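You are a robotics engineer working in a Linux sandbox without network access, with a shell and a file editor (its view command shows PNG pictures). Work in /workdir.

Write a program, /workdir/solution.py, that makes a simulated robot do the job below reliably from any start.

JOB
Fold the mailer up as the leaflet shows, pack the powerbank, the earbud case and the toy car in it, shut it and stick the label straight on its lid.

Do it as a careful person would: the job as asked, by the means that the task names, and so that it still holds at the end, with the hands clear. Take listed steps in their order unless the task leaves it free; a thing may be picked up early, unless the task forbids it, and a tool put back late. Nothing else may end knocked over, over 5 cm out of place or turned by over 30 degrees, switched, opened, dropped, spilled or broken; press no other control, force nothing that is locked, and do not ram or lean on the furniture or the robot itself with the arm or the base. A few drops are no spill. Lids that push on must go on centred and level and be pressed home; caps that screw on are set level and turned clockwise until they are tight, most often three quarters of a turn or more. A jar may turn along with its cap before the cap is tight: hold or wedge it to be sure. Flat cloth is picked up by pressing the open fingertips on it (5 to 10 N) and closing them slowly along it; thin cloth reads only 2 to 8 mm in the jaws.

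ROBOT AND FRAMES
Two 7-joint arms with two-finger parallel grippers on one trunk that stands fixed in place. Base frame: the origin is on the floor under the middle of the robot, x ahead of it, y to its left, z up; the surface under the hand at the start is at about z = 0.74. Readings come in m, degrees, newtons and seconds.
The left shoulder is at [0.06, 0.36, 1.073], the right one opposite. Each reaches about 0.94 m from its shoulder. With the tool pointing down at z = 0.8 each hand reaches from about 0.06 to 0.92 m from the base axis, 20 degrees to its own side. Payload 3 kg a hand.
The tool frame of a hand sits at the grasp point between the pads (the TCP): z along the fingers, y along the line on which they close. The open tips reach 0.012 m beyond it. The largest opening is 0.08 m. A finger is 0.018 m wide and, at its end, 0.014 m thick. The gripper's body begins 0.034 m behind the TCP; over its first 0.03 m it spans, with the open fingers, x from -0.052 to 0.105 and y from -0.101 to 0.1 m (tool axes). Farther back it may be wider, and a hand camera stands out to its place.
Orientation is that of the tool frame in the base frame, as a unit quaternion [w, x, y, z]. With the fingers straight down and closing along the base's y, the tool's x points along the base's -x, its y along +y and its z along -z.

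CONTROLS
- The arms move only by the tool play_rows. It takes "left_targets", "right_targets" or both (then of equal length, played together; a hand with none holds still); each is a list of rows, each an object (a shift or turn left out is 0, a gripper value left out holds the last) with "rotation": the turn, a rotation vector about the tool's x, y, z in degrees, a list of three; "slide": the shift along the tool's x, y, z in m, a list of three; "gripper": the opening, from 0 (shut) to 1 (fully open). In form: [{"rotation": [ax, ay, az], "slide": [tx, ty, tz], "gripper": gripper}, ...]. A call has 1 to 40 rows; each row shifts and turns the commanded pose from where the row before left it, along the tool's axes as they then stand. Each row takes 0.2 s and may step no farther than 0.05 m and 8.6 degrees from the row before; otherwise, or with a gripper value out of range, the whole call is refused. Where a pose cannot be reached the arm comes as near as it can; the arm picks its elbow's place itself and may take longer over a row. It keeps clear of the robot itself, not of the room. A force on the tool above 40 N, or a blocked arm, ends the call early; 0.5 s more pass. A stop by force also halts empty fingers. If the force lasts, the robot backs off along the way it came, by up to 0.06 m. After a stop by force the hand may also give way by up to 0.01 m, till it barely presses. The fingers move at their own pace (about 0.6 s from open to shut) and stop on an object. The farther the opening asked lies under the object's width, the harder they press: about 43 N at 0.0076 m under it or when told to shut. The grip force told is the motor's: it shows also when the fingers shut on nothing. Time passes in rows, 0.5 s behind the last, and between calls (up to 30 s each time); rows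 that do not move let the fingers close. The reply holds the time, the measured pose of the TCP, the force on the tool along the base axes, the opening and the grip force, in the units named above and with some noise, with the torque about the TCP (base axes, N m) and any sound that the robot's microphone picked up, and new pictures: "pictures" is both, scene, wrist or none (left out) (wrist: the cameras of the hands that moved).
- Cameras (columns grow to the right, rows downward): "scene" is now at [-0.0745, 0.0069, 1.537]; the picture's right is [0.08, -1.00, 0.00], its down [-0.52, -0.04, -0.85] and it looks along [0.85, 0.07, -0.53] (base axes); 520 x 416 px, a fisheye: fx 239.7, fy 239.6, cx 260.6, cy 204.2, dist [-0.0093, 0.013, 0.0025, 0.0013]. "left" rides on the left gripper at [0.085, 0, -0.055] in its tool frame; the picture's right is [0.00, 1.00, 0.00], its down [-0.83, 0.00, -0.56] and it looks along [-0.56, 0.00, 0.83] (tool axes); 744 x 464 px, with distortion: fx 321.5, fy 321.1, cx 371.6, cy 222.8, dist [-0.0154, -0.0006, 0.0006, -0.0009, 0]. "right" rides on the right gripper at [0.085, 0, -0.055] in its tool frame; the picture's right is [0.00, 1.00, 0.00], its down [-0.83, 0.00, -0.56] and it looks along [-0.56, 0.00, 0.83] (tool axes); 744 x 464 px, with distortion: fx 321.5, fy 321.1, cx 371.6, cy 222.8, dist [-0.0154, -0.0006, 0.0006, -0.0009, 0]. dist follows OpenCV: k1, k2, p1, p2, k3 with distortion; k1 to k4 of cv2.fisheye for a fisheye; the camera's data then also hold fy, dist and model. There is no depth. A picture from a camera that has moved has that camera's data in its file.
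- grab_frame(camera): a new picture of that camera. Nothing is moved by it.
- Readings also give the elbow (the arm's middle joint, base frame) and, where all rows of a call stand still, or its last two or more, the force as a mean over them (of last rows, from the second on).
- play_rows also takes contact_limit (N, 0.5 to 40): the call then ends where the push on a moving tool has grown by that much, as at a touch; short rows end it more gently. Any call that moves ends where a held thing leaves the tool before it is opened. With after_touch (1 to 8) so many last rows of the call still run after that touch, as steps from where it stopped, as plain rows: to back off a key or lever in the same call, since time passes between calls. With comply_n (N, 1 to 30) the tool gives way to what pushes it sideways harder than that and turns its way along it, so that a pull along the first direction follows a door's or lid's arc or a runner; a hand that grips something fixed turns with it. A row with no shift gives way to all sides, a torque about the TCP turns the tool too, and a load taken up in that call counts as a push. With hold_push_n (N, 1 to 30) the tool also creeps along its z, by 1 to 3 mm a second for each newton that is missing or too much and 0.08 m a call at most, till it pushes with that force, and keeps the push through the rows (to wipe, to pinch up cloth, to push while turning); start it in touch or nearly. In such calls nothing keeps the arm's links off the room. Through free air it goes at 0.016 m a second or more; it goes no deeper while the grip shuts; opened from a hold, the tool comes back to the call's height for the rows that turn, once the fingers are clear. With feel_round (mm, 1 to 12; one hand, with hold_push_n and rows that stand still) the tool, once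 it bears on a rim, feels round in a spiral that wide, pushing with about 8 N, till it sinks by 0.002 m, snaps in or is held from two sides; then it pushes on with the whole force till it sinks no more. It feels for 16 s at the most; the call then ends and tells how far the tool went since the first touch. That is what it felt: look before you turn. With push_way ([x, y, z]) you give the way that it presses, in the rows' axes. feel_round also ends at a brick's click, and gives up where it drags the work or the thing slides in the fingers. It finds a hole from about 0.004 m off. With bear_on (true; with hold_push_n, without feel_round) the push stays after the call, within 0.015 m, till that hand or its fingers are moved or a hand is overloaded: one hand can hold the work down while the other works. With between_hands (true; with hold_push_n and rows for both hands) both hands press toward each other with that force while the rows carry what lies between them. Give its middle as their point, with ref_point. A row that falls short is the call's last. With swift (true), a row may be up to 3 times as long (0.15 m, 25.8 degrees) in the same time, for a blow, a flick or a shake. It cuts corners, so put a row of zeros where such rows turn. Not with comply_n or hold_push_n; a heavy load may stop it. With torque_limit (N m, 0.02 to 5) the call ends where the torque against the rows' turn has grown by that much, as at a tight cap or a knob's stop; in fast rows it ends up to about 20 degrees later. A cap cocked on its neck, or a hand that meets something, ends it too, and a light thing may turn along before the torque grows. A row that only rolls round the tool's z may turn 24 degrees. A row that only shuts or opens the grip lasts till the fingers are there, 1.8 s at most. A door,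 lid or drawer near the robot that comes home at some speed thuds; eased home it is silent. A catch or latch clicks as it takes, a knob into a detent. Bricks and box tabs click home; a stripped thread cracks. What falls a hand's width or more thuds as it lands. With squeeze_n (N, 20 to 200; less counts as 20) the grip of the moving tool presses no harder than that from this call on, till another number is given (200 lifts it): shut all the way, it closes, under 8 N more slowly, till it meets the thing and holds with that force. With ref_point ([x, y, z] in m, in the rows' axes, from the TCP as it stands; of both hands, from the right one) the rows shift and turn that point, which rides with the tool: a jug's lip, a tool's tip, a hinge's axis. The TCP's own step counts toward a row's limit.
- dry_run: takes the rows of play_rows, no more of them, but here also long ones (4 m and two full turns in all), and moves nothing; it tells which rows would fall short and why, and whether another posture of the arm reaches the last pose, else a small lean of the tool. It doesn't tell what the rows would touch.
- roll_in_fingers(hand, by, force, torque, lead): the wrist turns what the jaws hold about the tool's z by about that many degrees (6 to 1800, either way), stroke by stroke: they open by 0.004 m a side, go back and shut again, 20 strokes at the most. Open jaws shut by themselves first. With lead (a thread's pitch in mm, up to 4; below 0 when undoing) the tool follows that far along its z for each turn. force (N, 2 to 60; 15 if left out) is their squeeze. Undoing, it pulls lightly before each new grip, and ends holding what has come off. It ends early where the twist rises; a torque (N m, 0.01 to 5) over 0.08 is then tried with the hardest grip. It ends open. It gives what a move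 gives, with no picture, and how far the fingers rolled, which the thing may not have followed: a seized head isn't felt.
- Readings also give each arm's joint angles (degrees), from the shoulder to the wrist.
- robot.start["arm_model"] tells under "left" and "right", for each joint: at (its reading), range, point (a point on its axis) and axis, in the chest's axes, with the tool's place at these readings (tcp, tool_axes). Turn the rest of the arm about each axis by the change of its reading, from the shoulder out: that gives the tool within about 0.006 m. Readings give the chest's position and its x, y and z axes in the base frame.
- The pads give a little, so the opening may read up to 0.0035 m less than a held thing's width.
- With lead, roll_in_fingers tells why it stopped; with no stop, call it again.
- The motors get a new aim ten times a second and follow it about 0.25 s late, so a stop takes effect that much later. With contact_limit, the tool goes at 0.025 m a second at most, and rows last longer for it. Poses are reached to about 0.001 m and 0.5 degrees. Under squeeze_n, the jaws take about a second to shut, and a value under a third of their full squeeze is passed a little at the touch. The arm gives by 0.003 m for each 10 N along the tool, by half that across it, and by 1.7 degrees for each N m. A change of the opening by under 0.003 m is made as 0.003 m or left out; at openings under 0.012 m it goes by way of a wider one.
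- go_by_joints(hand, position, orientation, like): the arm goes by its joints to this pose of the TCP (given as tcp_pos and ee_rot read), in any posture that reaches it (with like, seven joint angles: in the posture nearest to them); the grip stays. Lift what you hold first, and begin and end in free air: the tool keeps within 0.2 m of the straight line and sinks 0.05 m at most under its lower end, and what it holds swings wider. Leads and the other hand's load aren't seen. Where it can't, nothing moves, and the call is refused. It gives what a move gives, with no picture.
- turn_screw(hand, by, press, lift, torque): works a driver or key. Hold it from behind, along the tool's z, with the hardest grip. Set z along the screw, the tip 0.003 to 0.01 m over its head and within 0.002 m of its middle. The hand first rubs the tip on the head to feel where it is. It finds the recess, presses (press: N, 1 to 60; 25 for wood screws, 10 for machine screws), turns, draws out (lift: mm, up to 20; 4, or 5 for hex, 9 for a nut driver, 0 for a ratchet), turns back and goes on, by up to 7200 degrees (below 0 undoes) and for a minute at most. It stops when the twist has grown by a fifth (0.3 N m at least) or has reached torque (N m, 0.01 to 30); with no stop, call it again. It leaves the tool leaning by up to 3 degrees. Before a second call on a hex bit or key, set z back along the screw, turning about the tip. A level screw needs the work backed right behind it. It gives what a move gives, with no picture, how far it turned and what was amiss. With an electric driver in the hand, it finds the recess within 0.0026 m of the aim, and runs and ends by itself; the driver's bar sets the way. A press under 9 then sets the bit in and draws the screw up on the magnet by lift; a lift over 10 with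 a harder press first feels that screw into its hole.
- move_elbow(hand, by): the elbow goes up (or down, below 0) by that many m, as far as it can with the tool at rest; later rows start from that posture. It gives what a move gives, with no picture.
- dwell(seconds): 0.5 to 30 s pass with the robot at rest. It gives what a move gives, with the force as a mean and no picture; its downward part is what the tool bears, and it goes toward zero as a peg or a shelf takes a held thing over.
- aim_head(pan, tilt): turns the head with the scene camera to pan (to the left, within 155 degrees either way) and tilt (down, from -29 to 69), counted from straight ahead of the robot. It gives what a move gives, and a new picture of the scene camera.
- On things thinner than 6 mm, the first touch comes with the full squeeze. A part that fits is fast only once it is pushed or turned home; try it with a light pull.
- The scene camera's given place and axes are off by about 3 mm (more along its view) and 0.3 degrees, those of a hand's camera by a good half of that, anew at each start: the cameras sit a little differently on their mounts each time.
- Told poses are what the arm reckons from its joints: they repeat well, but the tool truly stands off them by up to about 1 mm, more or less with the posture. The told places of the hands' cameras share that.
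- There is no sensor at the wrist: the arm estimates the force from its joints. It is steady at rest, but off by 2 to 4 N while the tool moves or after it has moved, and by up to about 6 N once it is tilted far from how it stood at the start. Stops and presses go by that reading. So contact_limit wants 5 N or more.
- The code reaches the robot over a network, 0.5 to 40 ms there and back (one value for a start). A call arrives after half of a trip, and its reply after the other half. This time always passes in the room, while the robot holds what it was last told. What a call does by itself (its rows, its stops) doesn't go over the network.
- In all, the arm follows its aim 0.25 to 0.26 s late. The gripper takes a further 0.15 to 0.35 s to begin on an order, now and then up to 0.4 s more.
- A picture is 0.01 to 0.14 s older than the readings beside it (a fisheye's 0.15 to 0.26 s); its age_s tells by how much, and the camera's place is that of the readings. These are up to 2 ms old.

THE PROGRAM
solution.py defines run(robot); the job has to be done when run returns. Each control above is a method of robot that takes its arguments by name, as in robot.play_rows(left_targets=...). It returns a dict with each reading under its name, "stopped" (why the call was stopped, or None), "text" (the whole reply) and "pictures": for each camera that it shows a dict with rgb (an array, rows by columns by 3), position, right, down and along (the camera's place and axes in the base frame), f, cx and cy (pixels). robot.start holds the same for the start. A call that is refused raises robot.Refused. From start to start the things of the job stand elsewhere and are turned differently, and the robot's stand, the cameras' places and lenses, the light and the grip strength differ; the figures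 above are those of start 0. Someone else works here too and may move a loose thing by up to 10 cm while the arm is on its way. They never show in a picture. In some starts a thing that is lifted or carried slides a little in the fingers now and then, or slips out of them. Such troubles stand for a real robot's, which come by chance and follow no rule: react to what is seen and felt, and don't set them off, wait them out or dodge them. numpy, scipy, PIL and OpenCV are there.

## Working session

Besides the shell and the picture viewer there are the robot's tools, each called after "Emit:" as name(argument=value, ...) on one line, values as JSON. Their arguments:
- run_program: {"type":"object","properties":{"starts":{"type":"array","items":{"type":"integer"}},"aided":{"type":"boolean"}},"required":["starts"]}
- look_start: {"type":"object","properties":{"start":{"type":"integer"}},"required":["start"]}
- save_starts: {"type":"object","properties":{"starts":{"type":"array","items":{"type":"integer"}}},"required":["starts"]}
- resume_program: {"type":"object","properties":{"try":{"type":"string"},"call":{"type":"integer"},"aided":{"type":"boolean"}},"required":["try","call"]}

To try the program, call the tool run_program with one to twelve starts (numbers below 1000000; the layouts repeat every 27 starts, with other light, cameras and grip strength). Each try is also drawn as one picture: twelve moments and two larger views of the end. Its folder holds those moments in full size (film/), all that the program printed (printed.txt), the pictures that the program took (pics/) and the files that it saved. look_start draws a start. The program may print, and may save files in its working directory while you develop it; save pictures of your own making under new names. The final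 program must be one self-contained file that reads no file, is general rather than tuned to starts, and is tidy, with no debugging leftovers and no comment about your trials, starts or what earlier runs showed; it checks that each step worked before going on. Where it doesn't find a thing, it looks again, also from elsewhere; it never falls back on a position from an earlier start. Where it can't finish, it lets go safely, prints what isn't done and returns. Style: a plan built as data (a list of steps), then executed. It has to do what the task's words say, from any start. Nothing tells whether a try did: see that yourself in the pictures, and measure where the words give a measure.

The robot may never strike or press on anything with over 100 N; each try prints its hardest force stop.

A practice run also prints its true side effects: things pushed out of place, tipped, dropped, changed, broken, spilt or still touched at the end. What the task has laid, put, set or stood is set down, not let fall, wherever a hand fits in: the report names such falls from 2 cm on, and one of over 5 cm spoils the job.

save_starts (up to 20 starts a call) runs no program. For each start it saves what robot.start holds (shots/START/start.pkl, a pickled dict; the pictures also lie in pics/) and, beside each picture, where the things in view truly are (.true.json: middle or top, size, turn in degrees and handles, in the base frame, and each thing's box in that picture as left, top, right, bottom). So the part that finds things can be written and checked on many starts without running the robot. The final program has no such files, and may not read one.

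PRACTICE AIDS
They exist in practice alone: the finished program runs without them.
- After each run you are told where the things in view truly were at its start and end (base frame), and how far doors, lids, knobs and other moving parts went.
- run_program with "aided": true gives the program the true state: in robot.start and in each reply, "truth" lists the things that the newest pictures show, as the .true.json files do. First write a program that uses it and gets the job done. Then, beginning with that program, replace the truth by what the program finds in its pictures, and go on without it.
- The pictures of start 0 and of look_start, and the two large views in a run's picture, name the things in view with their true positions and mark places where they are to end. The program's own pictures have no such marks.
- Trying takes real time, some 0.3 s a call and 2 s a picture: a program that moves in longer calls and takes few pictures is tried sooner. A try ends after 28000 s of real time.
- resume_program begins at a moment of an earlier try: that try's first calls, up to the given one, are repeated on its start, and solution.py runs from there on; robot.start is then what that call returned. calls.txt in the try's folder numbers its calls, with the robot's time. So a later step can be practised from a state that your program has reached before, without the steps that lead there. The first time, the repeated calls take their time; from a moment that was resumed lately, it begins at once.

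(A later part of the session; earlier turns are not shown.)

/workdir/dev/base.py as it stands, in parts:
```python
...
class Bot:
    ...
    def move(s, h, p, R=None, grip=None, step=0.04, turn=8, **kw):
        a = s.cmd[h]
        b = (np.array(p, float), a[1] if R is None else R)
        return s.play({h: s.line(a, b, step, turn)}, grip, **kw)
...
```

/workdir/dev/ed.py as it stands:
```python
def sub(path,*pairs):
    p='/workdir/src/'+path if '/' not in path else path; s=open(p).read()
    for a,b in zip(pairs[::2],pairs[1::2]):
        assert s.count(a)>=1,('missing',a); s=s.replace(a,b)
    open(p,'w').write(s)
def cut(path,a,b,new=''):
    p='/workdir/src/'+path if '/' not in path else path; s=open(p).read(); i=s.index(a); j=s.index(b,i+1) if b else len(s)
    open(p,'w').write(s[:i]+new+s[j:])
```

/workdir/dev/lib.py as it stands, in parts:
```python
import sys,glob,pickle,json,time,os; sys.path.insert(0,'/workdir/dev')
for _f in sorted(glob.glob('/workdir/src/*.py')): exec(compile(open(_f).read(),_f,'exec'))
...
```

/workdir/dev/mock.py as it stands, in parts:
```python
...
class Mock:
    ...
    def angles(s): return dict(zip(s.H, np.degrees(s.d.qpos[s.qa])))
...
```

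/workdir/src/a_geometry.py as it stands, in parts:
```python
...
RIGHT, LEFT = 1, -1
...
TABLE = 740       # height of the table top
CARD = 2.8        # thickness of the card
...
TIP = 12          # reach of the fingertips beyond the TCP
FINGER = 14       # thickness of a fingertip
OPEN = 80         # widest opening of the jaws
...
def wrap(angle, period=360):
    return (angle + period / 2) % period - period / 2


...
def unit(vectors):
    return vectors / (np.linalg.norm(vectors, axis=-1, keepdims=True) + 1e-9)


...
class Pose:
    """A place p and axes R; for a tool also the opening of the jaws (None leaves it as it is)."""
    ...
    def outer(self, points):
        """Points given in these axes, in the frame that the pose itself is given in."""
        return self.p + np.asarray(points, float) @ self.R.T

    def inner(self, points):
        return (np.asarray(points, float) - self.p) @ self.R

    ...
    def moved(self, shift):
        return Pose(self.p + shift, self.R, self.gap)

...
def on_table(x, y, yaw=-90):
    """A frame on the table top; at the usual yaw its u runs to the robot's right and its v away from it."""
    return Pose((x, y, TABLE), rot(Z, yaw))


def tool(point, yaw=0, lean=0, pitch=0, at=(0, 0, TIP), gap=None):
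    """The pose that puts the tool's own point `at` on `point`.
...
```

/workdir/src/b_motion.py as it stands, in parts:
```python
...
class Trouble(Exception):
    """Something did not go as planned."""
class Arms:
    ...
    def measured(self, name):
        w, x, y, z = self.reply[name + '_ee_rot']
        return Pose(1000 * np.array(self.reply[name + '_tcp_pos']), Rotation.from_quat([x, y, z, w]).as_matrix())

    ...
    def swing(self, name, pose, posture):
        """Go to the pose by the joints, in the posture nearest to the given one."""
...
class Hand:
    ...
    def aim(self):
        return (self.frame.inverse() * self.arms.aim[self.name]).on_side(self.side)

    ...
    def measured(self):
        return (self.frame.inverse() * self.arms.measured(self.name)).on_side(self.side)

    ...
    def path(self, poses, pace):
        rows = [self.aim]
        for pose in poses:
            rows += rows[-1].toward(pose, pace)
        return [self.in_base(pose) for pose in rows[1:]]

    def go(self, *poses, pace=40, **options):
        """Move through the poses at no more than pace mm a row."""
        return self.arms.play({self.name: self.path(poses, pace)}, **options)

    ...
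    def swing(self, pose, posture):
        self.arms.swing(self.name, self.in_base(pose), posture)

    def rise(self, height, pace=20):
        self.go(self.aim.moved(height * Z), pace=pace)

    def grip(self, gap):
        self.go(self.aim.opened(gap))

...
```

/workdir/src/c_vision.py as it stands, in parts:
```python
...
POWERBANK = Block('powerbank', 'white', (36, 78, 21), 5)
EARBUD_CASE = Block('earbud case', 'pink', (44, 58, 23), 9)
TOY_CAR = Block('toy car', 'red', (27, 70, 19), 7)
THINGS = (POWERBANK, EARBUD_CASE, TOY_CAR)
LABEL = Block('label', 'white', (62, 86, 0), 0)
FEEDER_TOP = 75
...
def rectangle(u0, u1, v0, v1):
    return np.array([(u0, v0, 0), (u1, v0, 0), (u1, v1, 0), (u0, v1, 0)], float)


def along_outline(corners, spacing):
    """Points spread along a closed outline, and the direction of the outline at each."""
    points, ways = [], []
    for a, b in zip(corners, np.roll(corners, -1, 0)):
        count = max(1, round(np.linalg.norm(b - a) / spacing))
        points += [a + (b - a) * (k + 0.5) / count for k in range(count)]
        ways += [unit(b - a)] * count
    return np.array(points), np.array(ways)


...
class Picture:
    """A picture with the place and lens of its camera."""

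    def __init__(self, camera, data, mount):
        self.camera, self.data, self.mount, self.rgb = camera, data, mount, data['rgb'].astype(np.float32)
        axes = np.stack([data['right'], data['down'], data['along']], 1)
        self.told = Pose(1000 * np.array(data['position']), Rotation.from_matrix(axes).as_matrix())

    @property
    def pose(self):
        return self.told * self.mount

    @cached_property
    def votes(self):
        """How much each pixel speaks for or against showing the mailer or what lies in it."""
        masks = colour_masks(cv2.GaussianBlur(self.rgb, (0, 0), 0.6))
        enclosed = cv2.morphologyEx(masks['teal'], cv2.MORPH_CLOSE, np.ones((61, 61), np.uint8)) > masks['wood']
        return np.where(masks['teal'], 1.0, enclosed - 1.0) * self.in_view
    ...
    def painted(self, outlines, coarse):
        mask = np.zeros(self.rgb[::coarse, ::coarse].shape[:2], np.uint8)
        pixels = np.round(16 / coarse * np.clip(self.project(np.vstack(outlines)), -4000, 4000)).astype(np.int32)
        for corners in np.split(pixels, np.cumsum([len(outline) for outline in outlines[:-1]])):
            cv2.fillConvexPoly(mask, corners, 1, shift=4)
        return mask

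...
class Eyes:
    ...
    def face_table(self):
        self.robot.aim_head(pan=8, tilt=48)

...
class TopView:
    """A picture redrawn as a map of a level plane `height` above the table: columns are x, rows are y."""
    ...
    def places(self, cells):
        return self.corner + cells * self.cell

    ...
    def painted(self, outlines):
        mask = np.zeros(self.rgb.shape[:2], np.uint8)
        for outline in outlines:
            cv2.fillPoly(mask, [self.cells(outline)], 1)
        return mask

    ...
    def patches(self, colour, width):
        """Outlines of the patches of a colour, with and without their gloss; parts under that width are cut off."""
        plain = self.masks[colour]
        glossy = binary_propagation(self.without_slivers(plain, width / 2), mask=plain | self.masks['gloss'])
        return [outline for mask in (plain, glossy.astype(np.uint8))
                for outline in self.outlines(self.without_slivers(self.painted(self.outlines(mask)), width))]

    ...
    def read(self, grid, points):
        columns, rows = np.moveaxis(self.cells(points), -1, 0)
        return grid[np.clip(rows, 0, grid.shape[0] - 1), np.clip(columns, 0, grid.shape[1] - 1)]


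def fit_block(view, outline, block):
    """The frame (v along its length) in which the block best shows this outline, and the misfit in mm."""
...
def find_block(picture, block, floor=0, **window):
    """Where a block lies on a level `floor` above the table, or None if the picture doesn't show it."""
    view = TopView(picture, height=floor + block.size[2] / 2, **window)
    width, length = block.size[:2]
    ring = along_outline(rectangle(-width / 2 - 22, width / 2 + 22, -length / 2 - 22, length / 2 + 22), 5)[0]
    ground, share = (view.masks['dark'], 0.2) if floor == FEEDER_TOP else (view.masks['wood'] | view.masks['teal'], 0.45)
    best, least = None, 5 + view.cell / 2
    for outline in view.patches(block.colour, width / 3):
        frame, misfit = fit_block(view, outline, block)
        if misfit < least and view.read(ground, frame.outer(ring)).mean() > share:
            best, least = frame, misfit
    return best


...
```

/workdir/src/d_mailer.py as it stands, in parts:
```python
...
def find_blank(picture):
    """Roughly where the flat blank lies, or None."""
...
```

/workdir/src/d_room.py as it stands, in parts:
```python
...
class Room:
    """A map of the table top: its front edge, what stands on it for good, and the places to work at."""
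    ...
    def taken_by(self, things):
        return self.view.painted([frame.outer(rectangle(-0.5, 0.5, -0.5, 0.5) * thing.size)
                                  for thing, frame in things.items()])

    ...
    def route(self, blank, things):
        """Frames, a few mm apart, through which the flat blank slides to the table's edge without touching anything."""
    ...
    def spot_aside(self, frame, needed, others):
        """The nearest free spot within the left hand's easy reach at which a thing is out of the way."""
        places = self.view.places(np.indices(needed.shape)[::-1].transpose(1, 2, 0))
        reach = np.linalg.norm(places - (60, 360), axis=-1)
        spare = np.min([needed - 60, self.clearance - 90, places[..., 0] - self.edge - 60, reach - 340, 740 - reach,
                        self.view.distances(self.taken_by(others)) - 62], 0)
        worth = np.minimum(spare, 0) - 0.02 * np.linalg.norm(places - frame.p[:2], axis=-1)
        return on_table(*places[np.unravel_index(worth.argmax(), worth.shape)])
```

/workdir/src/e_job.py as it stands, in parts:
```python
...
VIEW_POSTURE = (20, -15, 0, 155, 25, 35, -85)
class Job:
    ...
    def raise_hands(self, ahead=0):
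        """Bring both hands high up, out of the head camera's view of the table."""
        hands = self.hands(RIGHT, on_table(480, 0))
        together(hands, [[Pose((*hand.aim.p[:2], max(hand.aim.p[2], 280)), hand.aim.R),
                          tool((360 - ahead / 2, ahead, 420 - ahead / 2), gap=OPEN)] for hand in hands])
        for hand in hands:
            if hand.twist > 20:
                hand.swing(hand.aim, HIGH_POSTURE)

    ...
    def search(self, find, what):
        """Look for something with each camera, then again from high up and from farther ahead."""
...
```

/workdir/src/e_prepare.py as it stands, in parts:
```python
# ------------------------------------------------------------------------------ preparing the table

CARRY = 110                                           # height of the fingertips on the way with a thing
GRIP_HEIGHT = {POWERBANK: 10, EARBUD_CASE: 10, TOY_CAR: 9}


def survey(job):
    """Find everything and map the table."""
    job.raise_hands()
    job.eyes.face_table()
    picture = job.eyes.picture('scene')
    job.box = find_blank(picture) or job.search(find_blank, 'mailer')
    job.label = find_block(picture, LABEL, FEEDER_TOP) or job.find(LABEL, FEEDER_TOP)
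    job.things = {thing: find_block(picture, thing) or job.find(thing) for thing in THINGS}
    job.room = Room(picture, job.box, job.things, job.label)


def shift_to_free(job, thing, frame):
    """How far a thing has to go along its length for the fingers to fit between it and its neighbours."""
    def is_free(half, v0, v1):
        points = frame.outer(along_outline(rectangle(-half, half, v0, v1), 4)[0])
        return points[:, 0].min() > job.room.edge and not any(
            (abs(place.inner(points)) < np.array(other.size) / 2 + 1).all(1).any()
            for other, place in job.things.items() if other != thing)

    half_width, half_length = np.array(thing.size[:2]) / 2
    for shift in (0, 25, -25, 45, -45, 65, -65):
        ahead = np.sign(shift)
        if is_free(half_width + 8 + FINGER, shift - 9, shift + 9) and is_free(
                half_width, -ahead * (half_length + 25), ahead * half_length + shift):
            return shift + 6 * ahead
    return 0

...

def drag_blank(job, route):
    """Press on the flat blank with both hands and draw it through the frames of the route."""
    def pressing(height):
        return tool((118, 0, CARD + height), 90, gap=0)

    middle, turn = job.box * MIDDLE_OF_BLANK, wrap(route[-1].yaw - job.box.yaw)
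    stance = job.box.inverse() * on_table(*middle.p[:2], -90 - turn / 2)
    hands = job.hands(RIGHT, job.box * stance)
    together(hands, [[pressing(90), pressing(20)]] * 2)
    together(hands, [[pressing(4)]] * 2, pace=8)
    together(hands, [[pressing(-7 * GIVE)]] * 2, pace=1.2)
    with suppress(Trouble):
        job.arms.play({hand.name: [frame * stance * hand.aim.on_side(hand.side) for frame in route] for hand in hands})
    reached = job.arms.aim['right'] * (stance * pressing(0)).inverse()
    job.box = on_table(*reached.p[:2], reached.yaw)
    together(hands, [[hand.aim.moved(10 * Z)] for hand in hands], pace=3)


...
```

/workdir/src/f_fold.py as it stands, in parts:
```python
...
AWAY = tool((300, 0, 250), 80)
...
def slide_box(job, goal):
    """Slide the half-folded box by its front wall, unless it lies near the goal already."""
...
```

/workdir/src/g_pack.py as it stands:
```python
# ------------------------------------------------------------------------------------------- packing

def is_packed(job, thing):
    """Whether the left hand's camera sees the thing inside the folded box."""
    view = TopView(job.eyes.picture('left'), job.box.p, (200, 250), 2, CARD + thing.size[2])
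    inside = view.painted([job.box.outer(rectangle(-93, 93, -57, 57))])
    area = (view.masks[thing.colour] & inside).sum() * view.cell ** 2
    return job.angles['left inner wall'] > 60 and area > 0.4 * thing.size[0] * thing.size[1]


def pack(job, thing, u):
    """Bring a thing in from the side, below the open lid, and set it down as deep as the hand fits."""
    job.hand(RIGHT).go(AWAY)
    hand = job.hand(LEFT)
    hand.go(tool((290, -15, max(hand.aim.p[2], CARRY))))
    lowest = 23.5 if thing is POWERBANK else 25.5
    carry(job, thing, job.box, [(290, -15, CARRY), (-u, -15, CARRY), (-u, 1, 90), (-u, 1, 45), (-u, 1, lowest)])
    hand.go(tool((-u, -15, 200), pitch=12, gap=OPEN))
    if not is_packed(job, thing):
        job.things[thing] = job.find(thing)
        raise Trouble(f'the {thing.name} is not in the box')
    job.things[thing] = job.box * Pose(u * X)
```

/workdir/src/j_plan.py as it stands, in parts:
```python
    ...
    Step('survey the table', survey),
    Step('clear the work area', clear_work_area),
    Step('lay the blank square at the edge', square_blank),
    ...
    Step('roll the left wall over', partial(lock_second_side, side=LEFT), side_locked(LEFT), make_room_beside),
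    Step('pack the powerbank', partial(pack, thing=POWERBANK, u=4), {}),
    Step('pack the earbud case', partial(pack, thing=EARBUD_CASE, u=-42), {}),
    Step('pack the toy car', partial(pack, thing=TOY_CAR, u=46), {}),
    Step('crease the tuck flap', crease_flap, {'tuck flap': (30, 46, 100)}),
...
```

View /workdir/v/a.png

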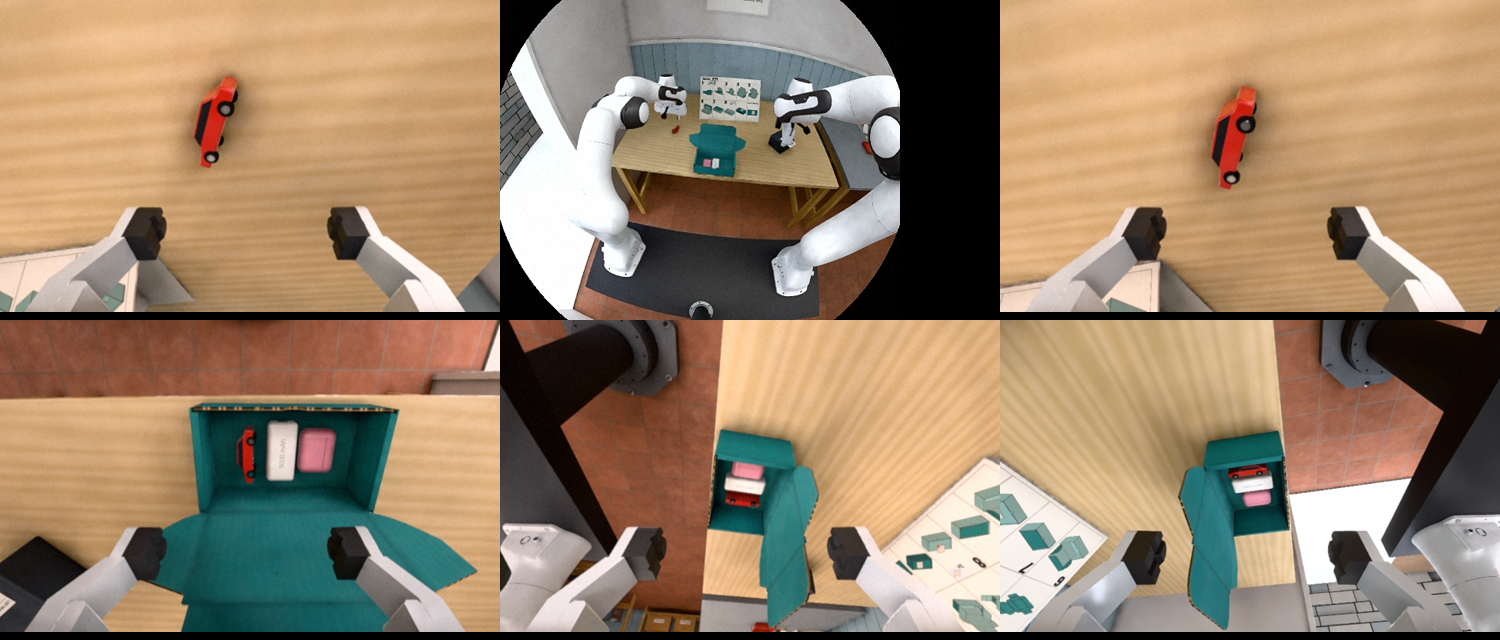

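```bash
cd /workdir && python3 - <<'E'
import sys; sys.path.insert(0,'/workdir/dev')
from ed import *
cut('e_prepare.py','# ---','def drag_blank','''# ------------------------------------------------------------------------------ preparing the table

def survey(job):
    """Find everything and map the table."""
    job.raise_hands()
    job.eyes.face_table()
    picture = job.eyes.picture('scene')
    job.box = find_blank(picture) or job.search(find_blank, 'mailer')
    job.label = find_block(picture, LABEL, FEEDER_TOP) or job.find(LABEL, FEEDER_TOP)
    job.things = {thing: find_block(picture, thing) or job.find(thing) for thing in THINGS}
    job.room = Room(picture, job.box, job.things, job.label)


def clear_work_area(job):
    """Set aside those things that the blank or the hands would run into."""
    def room_left(thing):
        return job.room.view.read(needed, job.things[thing].outer(footprint(thing))).min()

    needed = job.room.needed(job.box)
    for _ in range(8):
        in_the_way = [thing for thing in THINGS if room_left(thing) < 15]
        if not in_the_way:
            return
        thing = max(in_the_way, key=room_left)
        hand = take_thing(job, thing)
        spot = job.room.spot_aside(hand.frame, needed, job.others(thing))
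        arrived = carry(hand, thing, spot, [(0, 0, 48), (0, 0, 24), (0, 0, GRIP_HEIGHT + 1)])
        job.things[thing] = spot if arrived else job.find(thing)
    raise Trouble('things keep getting in the way')


''')
open('/workdir/src/e_loose.py','w').write('''# -------------------------------------------------------------------------- handling the loose things

CARRY = 110                                  # height of the fingertips on the way with a thing
GRIP_HEIGHT = 10                             # height of the fingertips when they take hold of a thing
LEFT_SHOULDER = np.array([60, 360, TABLE])   # seen from above


def within_reach(frame):
    """The frame, shifted if need be to where the upright left hand has room to move."""
    out = frame.p - LEFT_SHOULDER
    return Pose(LEFT_SHOULDER + unit(out) * np.clip(np.linalg.norm(out), 350, 752), frame.R)


def is_in_reach(frame):
    return np.linalg.norm(within_reach(frame).p - frame.p) < 42


def drag_thing(hand, start, shift, pitch=0):
    """Feel for the top of a thing with the shut fingers, press on it and draw it along."""
    def over(height):
        return tool(start + height * Z, pitch=pitch, at=(-9, 0, TIP), gap=0)

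    hand.go(over(CARRY), over(58))
    if hand.go(over(16), pace=1.5, contact_limit=6):
        hand.rise(-2.5, pace=1.2)
        hand.go(hand.aim.moved(shift), pace=5)
    hand.rise(80)


def draw_within_reach(job, thing):
    """Fetch a thing that lies too far off or too near with a slanting hand."""
    frame, goal = job.things[thing], within_reach(job.things[thing])
    x, y, _ = goal.p - frame.p
    upright, sideways = job.hand(LEFT, on_table(*goal.p[:2])), tool(CARRY * Z, 90)
    upright.go(sideways)
    drag_thing(job.hand(LEFT, on_table(*frame.p[:2], np.degrees(np.arctan2(-x, y)))), 0 * Y, np.hypot(x, y) * Y, 35)
    upright.go(sideways, tool(CARRY * Z))
    job.things[thing] = goal


def shift_to_free(job, thing, frame):
    """How far a thing has to go along its length for the fingers to fit between it and its neighbours."""
    def is_free(half, v0, v1):
        points = frame.outer(along_outline(rectangle(-half, half, v0, v1), 4)[0])
        return points[:, 0].min() > job.room.edge and not any(
            (abs(place.inner(points)) < np.array(other.size) / 2 + 1).all(1).any()
            for other, place in job.others(thing).items())

    half_width, half_length = np.array(thing.size[:2]) / 2
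    for shift in (0, 25, -25, 45, -45, 65, -65):
        ahead = np.sign(shift)
        lane = (-ahead * (half_length + 25), ahead * half_length + shift)
        if (is_free(half_width + 8 + FINGER, shift - 9, shift + 9) and is_free(half_width, *lane)
                and all(is_in_reach(frame * Pose(v * Y)) for v in lane)):
            return shift + 6 * ahead
    return 0


def nudge(hand, thing, shift):
    """Push a thing along its length with the shut fingers."""
    behind = -np.sign(shift) * (thing.size[1] / 2 + 9)
    hand.go(tool((0, 1.15 * behind, 36), gap=0), pace=10)
    hand.go(tool((0, 1.15 * behind, 6)), tool((0, behind + shift, 6)), pace=4, contact_limit=8)
    hand.rise(60)


def holds(hand, thing):
    """Whether the jaws stand at the thing's width or, should it have lain on its side, at its height."""
    return thing.size[2] - 4 < hand.width < thing.size[0] + 7


def pick_up(hand, thing):
    """Grip the thing that lies at the origin of the hand's frame and tell whether it comes along."""
    gap = thing.size[0] + 16
    hand.go(tool(36 * Z, gap=gap), pace=10)
    if not hand.go(tool(GRIP_HEIGHT * Z), pace=3, contact_limit=8):
        hand.grip(0)
        hand.rise(12, pace=6)
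        if holds(hand, thing):
            return True
        hand.rise(-12, pace=4)
        hand.grip(gap)
    hand.rise(60)
    return False


def take_thing(job, thing):
    """Pick a thing up with the left hand, after a close look at where it lies now. Gives that hand."""
    for viewpoint in 2 * ((0, 0, 75), (0, 20, 75), (25, 0, 95), (-25, 30, 95), (0, -20, 110)):
        u, v, _ = job.box.inner(job.things[thing].p)
        if job.angles['left inner wall'] and u > -222 and v < 200:
            slide_box(job, job.box * Pose(min(u + 245, 150) * X))
        hand = job.hand(LEFT, within_reach(job.things[thing]))
        hand.go(tool(CARRY * Z, gap=OPEN), tool(viewpoint))
        find = partial(find_block, job.eyes.picture('left'), middle=hand.frame.p, half=(190, 190), cell=1)
        seen = find(thing)
        job.things.update({other: find(other) or frame for other, frame in job.others(thing).items()})
        job.things[thing] = seen or job.find(thing)
        if not is_in_reach(job.things[thing]):
            draw_within_reach(job, thing)
        elif seen and np.linalg.norm(within_reach(seen).p - hand.frame.p) < 30:
            hand.frame = on_table(*seen.p[:2], hand.frame.yaw + wrap(seen.yaw - hand.frame.yaw, 180))
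            shift = shift_to_free(job, thing, hand.frame)
            if shift:
                nudge(hand, thing, shift)
                job.things[thing] = hand.frame * Pose(shift * Y)
            elif pick_up(hand, thing):
                return hand
    raise Trouble(f'the {thing.name} could not be picked up')


def set_down(hand, point):
    hand.go(tool(point), pace=3, contact_limit=8)
    hand.grip(hand.width + 6)


def carry(hand, thing, frame, route):
    """Take the held thing through fingertip places in the frame and leave it at the last. Tells if it got there."""
    source = hand.frame
    try:
        hand.go(tool(route[0][2] * Z), pace=20)
        hand.frame = frame
        for point in route[:-1]:
            if holds(hand, thing) or point[2] == CARRY:
                hand.go(tool(point), pace=30)
    except Trouble:
        hand.frame = source
        hand.go(Pose((*hand.aim.p[:2], CARRY + TIP), hand.aim.R), tool(CARRY * Z), tool(48 * Z), pace=20)
        set_down(hand, (GRIP_HEIGHT + 1) * Z)
        raise
    arrived = holds(hand, thing)
    if arrived:
        set_down(hand, route[-1])
    hand.go(Pose((*hand.aim.p[:2], CARRY + TIP), hand.aim.R), pace=20)
    return arrived


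''')
open('/workdir/src/g_pack.py','w').write('''# ------------------------------------------------------------------------------------------- packing

INSIDE = np.array([93, 57])   # half the size of the box's floor


def find_in_box(job, thing):
    """Look down into the box. Gives the middle of the thing if it lies there."""
    job.hand(LEFT).go(tool((20, -15, 200), pitch=12, gap=OPEN))
    view = TopView(job.eyes.picture('left'), job.box.p, (200, 250), 2, CARD + thing.size[2])
    floor = view.painted([job.box.outer(rectangle(-1, 1, -1, 1) * (*INSIDE, 0))])
    cells = np.argwhere(view.masks[thing.colour] & floor)[:, ::-1]
    if len(cells) * view.cell ** 2 < 0.3 * thing.size[1] * thing.size[2]:
        return None
    return on_table(*view.places(cells.mean(0)), job.box.yaw)


def pack(job, thing, u, depth):
    """Bring a thing in from the side, below the open lid, and set it down with the fingertips at that depth.

    Should it land anywhere else in the box, it is drawn to its place, out of the way of wings and flap.
    """
    beside = (290, -15, CARRY)
    for _ in range(6):
        place = job.box.inner(job.things[thing].p)
        if np.linalg.norm(place - (u, 1, 0)) < 12:
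            return
        job.hand(RIGHT).go(AWAY)
        hand = job.hand(LEFT)
        if (abs(place[:2]) < INSIDE).all():
            mirror = np.array([LEFT, 1, 1])
            drag_thing(hand, np.clip(place, (-66, -30, 0), (66, 10, 0)) * mirror, ((u, 1, 0) - place) * mirror)
        else:
            hand.go(tool((*beside[:2], max(hand.aim.p[2], CARRY))))
            carry(take_thing(job, thing), thing, job.box,
                  [beside, (-u, -15, CARRY), (-u, 1, 90), (-u, 1, 45), (-u, 1, depth)])
        job.things[thing] = find_in_box(job, thing) or job.find(thing)
    if (abs(job.box.inner(job.things[thing].p)[:2]) > INSIDE).any():
        raise Trouble(f'the {thing.name} is not in the box')


''')
sub('j_plan.py',"thing=POWERBANK, u=4)","thing=POWERBANK, u=44, depth=23.5)","thing=EARBUD_CASE, u=-42)","thing=EARBUD_CASE, u=-4, depth=25.5)","thing=TOY_CAR, u=46)","thing=TOY_CAR, u=-48, depth=27.5)",
 "clear_work_area),","clear_work_area, {}),")
sub('e_job.py','''    @property
    def lid_tilt''','''    def others(self, thing):
        return {other: frame for other, frame in self.things.items() if other != thing}

    @property
    def lid_tilt''','''            if hand.twist > 20:
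                hand.swing(hand.aim, VIEW_POSTURE)''','''            if hand.twist > 20 or np.linalg.norm(hand.measured.p - hand.aim.p) > 1.5:
                hand.swing(hand.aim, VIEW_POSTURE)''')
sub('d_room.py','''        return self.view.painted([frame.outer(rectangle(-0.5, 0.5, -0.5, 0.5) * thing.size)
                                  for thing, frame in things.items()])''','''        return self.view.painted([frame.outer(footprint(thing)) for thing, frame in things.items()])''',
 "places - (60, 360)","places - LEFT_SHOULDER[:2]")
sub('c_vision.py','''def along_outline''','''def footprint(block):
    return rectangle(-0.5, 0.5, -0.5, 0.5) * block.size


def along_outline''','''    for outline in view.patches(block.colour, width / 3):
        frame, misfit = fit_block(view, outline, block)
''','''    sizes = [block.size, block.size[::-1]] if block in THINGS else [block.size]
    for outline, size in product(view.patches(block.colour, width / 3), sizes):
        frame, misfit = fit_block(view, outline, block._replace(size=size))
        misfit += 2 * (size != block.size)
''','''    """Where a block lies on a level `floor` above the table, or None if the picture doesn't show it."""''',
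'''    """Where a block lies, flat or else on its side, on a level `floor` above the table; None if it is not seen."""''')
E
cat dev/x.py | head -40; grep '==' runs/069_start1018/log.txt | grep -i "pack\|flap"; grep '==' runs/069_start1024/log.txt | grep -i "pack\|flap"
```

```text
def trial(job):
    a, b, c = POWERBANK, EARBUD_CASE, TOY_CAR
    def put(t, f):
        carry(job, t, f, [(0, 0, 48), (0, 0, 24), (0, 0, GRIP_HEIGHT[t] + 1)]); job.things[t] = f
    f = on_table(560, 540)
    put(a, f)
    for t, side in ((b, 1), (c, -1)):
        g = f * Pose((side * (18 + t.size[0] / 2 + 8), -75, 0)); put(t, g); nudge(job.hand(LEFT, g), t, 75); job.things[t] = g * Pose(75 * Y)
    log('packed tight', job.arms.robot.n)
    for t, f in ((b, on_table(470, 640)), (a, on_table(600, 680)), (c, on_table(720, 640))):
        put(t, f); log(t.name, job.arms.robot.n)
_nudge = nudge
def nudge(hand, thing, shift): log('nudge', thing.name, shift); _nudge(hand, thing, shift)
PLAN[1:] = [Step('trial', trial)]
== pack the powerbank call 235 t496
== pack the earbud case call 256 t526
== pack the toy car call 277 t555
== crease the tuck flap call 311 t600
== pack the powerbank call 261 t531
== pack the earbud case call 283 t562
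== pack the toy car call 305 t592
== crease the tuck flap call 327 t625
```

```bash
cd /workdir && cat build && cat src/e_loose.py src/e_prepare.py src/g_pack.py
```

```text
#!/usr/bin/env python3
"""./build final | ./build [vision=1] [truth=0] [from=RUN:CALL] [plan="PLAN[:]=steps('a','b')"] [setup=code] [film='scene'] [extra=file]"""
import sys,glob,base64
src=''.join(open(f).read() for f in sorted(glob.glob('/workdir/src/*.py')))
if sys.argv[1:]!=['final']:
    cfg=dict(a.split('=',1) for a in sys.argv[1:])
    for k in ('vision','truth','call'):
        if k in cfg: cfg[k]=int(cfg[k])
    if 'from' in cfg:
        run,call=cfg.pop('from').split(':'); d,=glob.glob(f'/workdir/runs/{run}') or glob.glob(f'/workdir/runs/{run}*'); cfg['call']=int(call)
        cfg['state']=base64.b64encode(open(d+'/state%04d.pkl'%int(call),'rb').read()).decode()
    src+='\nCFG = '+repr(cfg)+open('/workdir/dev/harness.py').read()
    if 'extra' in cfg: src+=open(cfg['extra']).read()
compile(src,'s','exec'); open('/workdir/solution.py','w').write(src)
# -------------------------------------------------------------------------- handling the loose things

CARRY = 110                                  # height of the fingertips on the way with a thing
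GRIP_HEIGHT = 10                             # height of the fingertips when they take hold of a thing
LEFT_SHOULDER = np.array([60, 360, TABLE])   # seen from above


def within_reach(frame):
    """The frame, shifted if need be to where the upright left hand has room to move."""
    out = frame.p - LEFT_SHOULDER
    return Pose(LEFT_SHOULDER + unit(out) * np.clip(np.linalg.norm(out), 350, 752), frame.R)


def is_in_reach(frame):
    return np.linalg.norm(within_reach(frame).p - frame.p) < 42


def drag_thing(hand, start, shift, pitch=0):
    """Feel for the top of a thing with the shut fingers, press on it and draw it along."""
    def over(height):
        return tool(start + height * Z, pitch=pitch, at=(-9, 0, TIP), gap=0)

    hand.go(over(CARRY), over(58))
    if hand.go(over(16), pace=1.5, contact_limit=6):
        hand.rise(-2.5, pace=1.2)
        hand.go(hand.aim.moved(shift), pace=5)
    hand.rise(80)


def draw_within_reach(job, thing):
    """Fetch a thing that lies too far off or too near with a slanting hand."""
    frame, goal = job.things[thing], within_reach(job.things[thing])
    x, y, _ = goal.p - frame.p
    upright, sideways = job.hand(LEFT, on_table(*goal.p[:2])), tool(CARRY * Z, 90)
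    upright.go(sideways)
    drag_thing(job.hand(LEFT, on_table(*frame.p[:2], np.degrees(np.arctan2(-x, y)))), 0 * Y, np.hypot(x, y) * Y, 35)
    upright.go(sideways, tool(CARRY * Z))
    job.things[thing] = goal


def shift_to_free(job, thing, frame):
    """How far a thing has to go along its length for the fingers to fit between it and its neighbours."""
    def is_free(half, v0, v1):
        points = frame.outer(along_outline(rectangle(-half, half, v0, v1), 4)[0])
        return points[:, 0].min() > job.room.edge and not any(
            (abs(place.inner(points)) < np.array(other.size) / 2 + 1).all(1).any()
            for other, place in job.others(thing).items())

    half_width, half_length = np.array(thing.size[:2]) / 2
    for shift in (0, 25, -25, 45, -45, 65, -65):
        ahead = np.sign(shift)
        lane = (-ahead * (half_length + 25), ahead * half_length + shift)
        if (is_free(half_width + 8 + FINGER, shift - 9, shift + 9) and is_free(half_width, *lane)
                and all(is_in_reach(frame * Pose(v * Y)) for v in lane)):
            return shift + 6 * ahead
    return 0


def nudge(hand, thing, shift):
    """Push a thing along its length with the shut fingers."""
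    behind = -np.sign(shift) * (thing.size[1] / 2 + 9)
    hand.go(tool((0, 1.15 * behind, 36), gap=0), pace=10)
    hand.go(tool((0, 1.15 * behind, 6)), tool((0, behind + shift, 6)), pace=4, contact_limit=8)
    hand.rise(60)


def holds(hand, thing):
    """Whether the jaws stand at the thing's width or, should it have lain on its side, at its height."""
    return thing.size[2] - 4 < hand.width < thing.size[0] + 7


def pick_up(hand, thing):
    """Grip the thing that lies at the origin of the hand's frame and tell whether it comes along."""
    gap = thing.size[0] + 16
    hand.go(tool(36 * Z, gap=gap), pace=10)
    if not hand.go(tool(GRIP_HEIGHT * Z), pace=3, contact_limit=8):
        hand.grip(0)
        hand.rise(12, pace=6)
        if holds(hand, thing):
            return True
        hand.rise(-12, pace=4)
        hand.grip(gap)
    hand.rise(60)
    return False


def take_thing(job, thing):
    """Pick a thing up with the left hand, after a close look at where it lies now. Gives that hand."""
    for viewpoint in 2 * ((0, 0, 75), (0, 20, 75), (25, 0, 95), (-25, 30, 95), (0, -20, 110)):
        u, v, _ = job.box.inner(job.things[thing].p)
        if job.angles['left inner wall'] and u > -222 and v < 200:
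            slide_box(job, job.box * Pose(min(u + 245, 150) * X))
        hand = job.hand(LEFT, within_reach(job.things[thing]))
        hand.go(tool(CARRY * Z, gap=OPEN), tool(viewpoint))
        find = partial(find_block, job.eyes.picture('left'), middle=hand.frame.p, half=(190, 190), cell=1)
        seen = find(thing)
        job.things.update({other: find(other) or frame for other, frame in job.others(thing).items()})
        job.things[thing] = seen or job.find(thing)
        if not is_in_reach(job.things[thing]):
            draw_within_reach(job, thing)
        elif seen and np.linalg.norm(within_reach(seen).p - hand.frame.p) < 30:
            hand.frame = on_table(*seen.p[:2], hand.frame.yaw + wrap(seen.yaw - hand.frame.yaw, 180))
            shift = shift_to_free(job, thing, hand.frame)
            if shift:
                nudge(hand, thing, shift)
                job.things[thing] = hand.frame * Pose(shift * Y)
            elif pick_up(hand, thing):
                return hand
    raise Trouble(f'the {thing.name} could not be picked up')


def set_down(hand, point):
    hand.go(tool(point), pace=3, contact_limit=8)
    hand.grip(hand.width + 6)


def carry(hand, thing, frame, route):
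    """Take the held thing through fingertip places in the frame and leave it at the last. Tells if it got there."""
    source = hand.frame
    try:
        hand.go(tool(route[0][2] * Z), pace=20)
        hand.frame = frame
        for point in route[:-1]:
            if holds(hand, thing) or point[2] == CARRY:
                hand.go(tool(point), pace=30)
    except Trouble:
        hand.frame = source
        hand.go(Pose((*hand.aim.p[:2], CARRY + TIP), hand.aim.R), tool(CARRY * Z), tool(48 * Z), pace=20)
        set_down(hand, (GRIP_HEIGHT + 1) * Z)
        raise
    arrived = holds(hand, thing)
    if arrived:
        set_down(hand, route[-1])
    hand.go(Pose((*hand.aim.p[:2], CARRY + TIP), hand.aim.R), pace=20)
    return arrived


# ------------------------------------------------------------------------------ preparing the table

def survey(job):
    """Find everything and map the table."""
    job.raise_hands()
    job.eyes.face_table()
    picture = job.eyes.picture('scene')
    job.box = find_blank(picture) or job.search(find_blank, 'mailer')
    job.label = find_block(picture, LABEL, FEEDER_TOP) or job.find(LABEL, FEEDER_TOP)
    job.things = {thing: find_block(picture, thing) or job.find(thing) for thing in THINGS}
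    job.room = Room(picture, job.box, job.things, job.label)


def clear_work_area(job):
    """Set aside those things that the blank or the hands would run into."""
    def room_left(thing):
        return job.room.view.read(needed, job.things[thing].outer(footprint(thing))).min()

    needed = job.room.needed(job.box)
    for _ in range(8):
        in_the_way = [thing for thing in THINGS if room_left(thing) < 15]
        if not in_the_way:
            return
        thing = max(in_the_way, key=room_left)
        hand = take_thing(job, thing)
        spot = job.room.spot_aside(hand.frame, needed, job.others(thing))
        arrived = carry(hand, thing, spot, [(0, 0, 48), (0, 0, 24), (0, 0, GRIP_HEIGHT + 1)])
        job.things[thing] = spot if arrived else job.find(thing)
    raise Trouble('things keep getting in the way')


def drag_blank(job, route):
    """Press on the flat blank with both hands and draw it through the frames of the route."""
    def pressing(height):
        return tool((118, 0, CARD + height), 90, gap=0)

    middle, turn = job.box * MIDDLE_OF_BLANK, wrap(route[-1].yaw - job.box.yaw)
    stance = job.box.inverse() * on_table(*middle.p[:2], -90 - turn / 2)
    hands = job.hands(RIGHT, job.box * stance)
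    together(hands, [[pressing(90), pressing(20)]] * 2)
    together(hands, [[pressing(4)]] * 2, pace=8)
    together(hands, [[pressing(-7 * GIVE)]] * 2, pace=1.2)
    with suppress(Trouble):
        job.arms.play({hand.name: [frame * stance * hand.aim.on_side(hand.side) for frame in route] for hand in hands})
    reached = job.arms.aim['right'] * (stance * pressing(0)).inverse()
    job.box = on_table(*reached.p[:2], reached.yaw)
    together(hands, [[hand.aim.moved(10 * Z)] for hand in hands], pace=3)


def square_blank(job):
    """Slide and turn the blank until it lies square with its front wall over the table's edge."""
    for _ in range(6):
        off = job.room.at_edge.inverse() * job.box
        if abs(off.p[0]) < 20 and abs(off.p[1]) < 7 and abs(off.yaw) < 4:
            return
        route = job.room.route(job.box, job.things)
        stroke = abs(off.yaw) / np.ceil(abs(off.yaw) / 70 + 1e-6) + 0.1
        drag_blank(job, [frame for frame in route if abs(wrap(frame.yaw - job.box.yaw)) <= stroke])
        job.look()
    raise Trouble('the blank does not follow the hands')


def calibrate_cameras(job):
    """Find how the cameras sit on the hands, from pictures of the flat blank taken from several sides."""
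    pictures = []
    for view in (tool((200, 60, 150), 135, 5), tool((190, -25, 110), 80, 10), tool((165, -70, 170), 15)):
        pictures += map(job.eyes.picture, SIDE.values())
        together(job.onlookers(), [[view]] * 2)
    job.least_share = 0.5
    if not job.measure(job.angles, earlier=pictures):
        raise Trouble('the pictures of the blank do not agree')


# ------------------------------------------------------------------------------------------- packing

INSIDE = np.array([93, 57])   # half the size of the box's floor


def find_in_box(job, thing):
    """Look down into the box. Gives the middle of the thing if it lies there."""
    job.hand(LEFT).go(tool((20, -15, 200), pitch=12, gap=OPEN))
    view = TopView(job.eyes.picture('left'), job.box.p, (200, 250), 2, CARD + thing.size[2])
    floor = view.painted([job.box.outer(rectangle(-1, 1, -1, 1) * (*INSIDE, 0))])
    cells = np.argwhere(view.masks[thing.colour] & floor)[:, ::-1]
    if len(cells) * view.cell ** 2 < 0.3 * thing.size[1] * thing.size[2]:
        return None
    return on_table(*view.places(cells.mean(0)), job.box.yaw)


def pack(job, thing, u, depth):
    """Bring a thing in from the side, below the open lid, and set it down with the fingertips at that depth.

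    Should it land anywhere else in the box, it is drawn to its place, out of the way of wings and flap.
    """
    beside = (290, -15, CARRY)
    for _ in range(6):
        place = job.box.inner(job.things[thing].p)
        if np.linalg.norm(place - (u, 1, 0)) < 12:
            return
        job.hand(RIGHT).go(AWAY)
        hand = job.hand(LEFT)
        if (abs(place[:2]) < INSIDE).all():
            mirror = np.array([LEFT, 1, 1])
            drag_thing(hand, np.clip(place, (-66, -30, 0), (66, 10, 0)) * mirror, ((u, 1, 0) - place) * mirror)
        else:
            hand.go(tool((*beside[:2], max(hand.aim.p[2], CARRY))))
            carry(take_thing(job, thing), thing, job.box,
                  [beside, (-u, -15, CARRY), (-u, 1, 90), (-u, 1, 45), (-u, 1, depth)])
        job.things[thing] = find_in_box(job, thing) or job.find(thing)
    if (abs(job.box.inner(job.things[thing].p)[:2]) > INSIDE).any():
        raise Trouble(f'the {thing.name} is not in the box')
```

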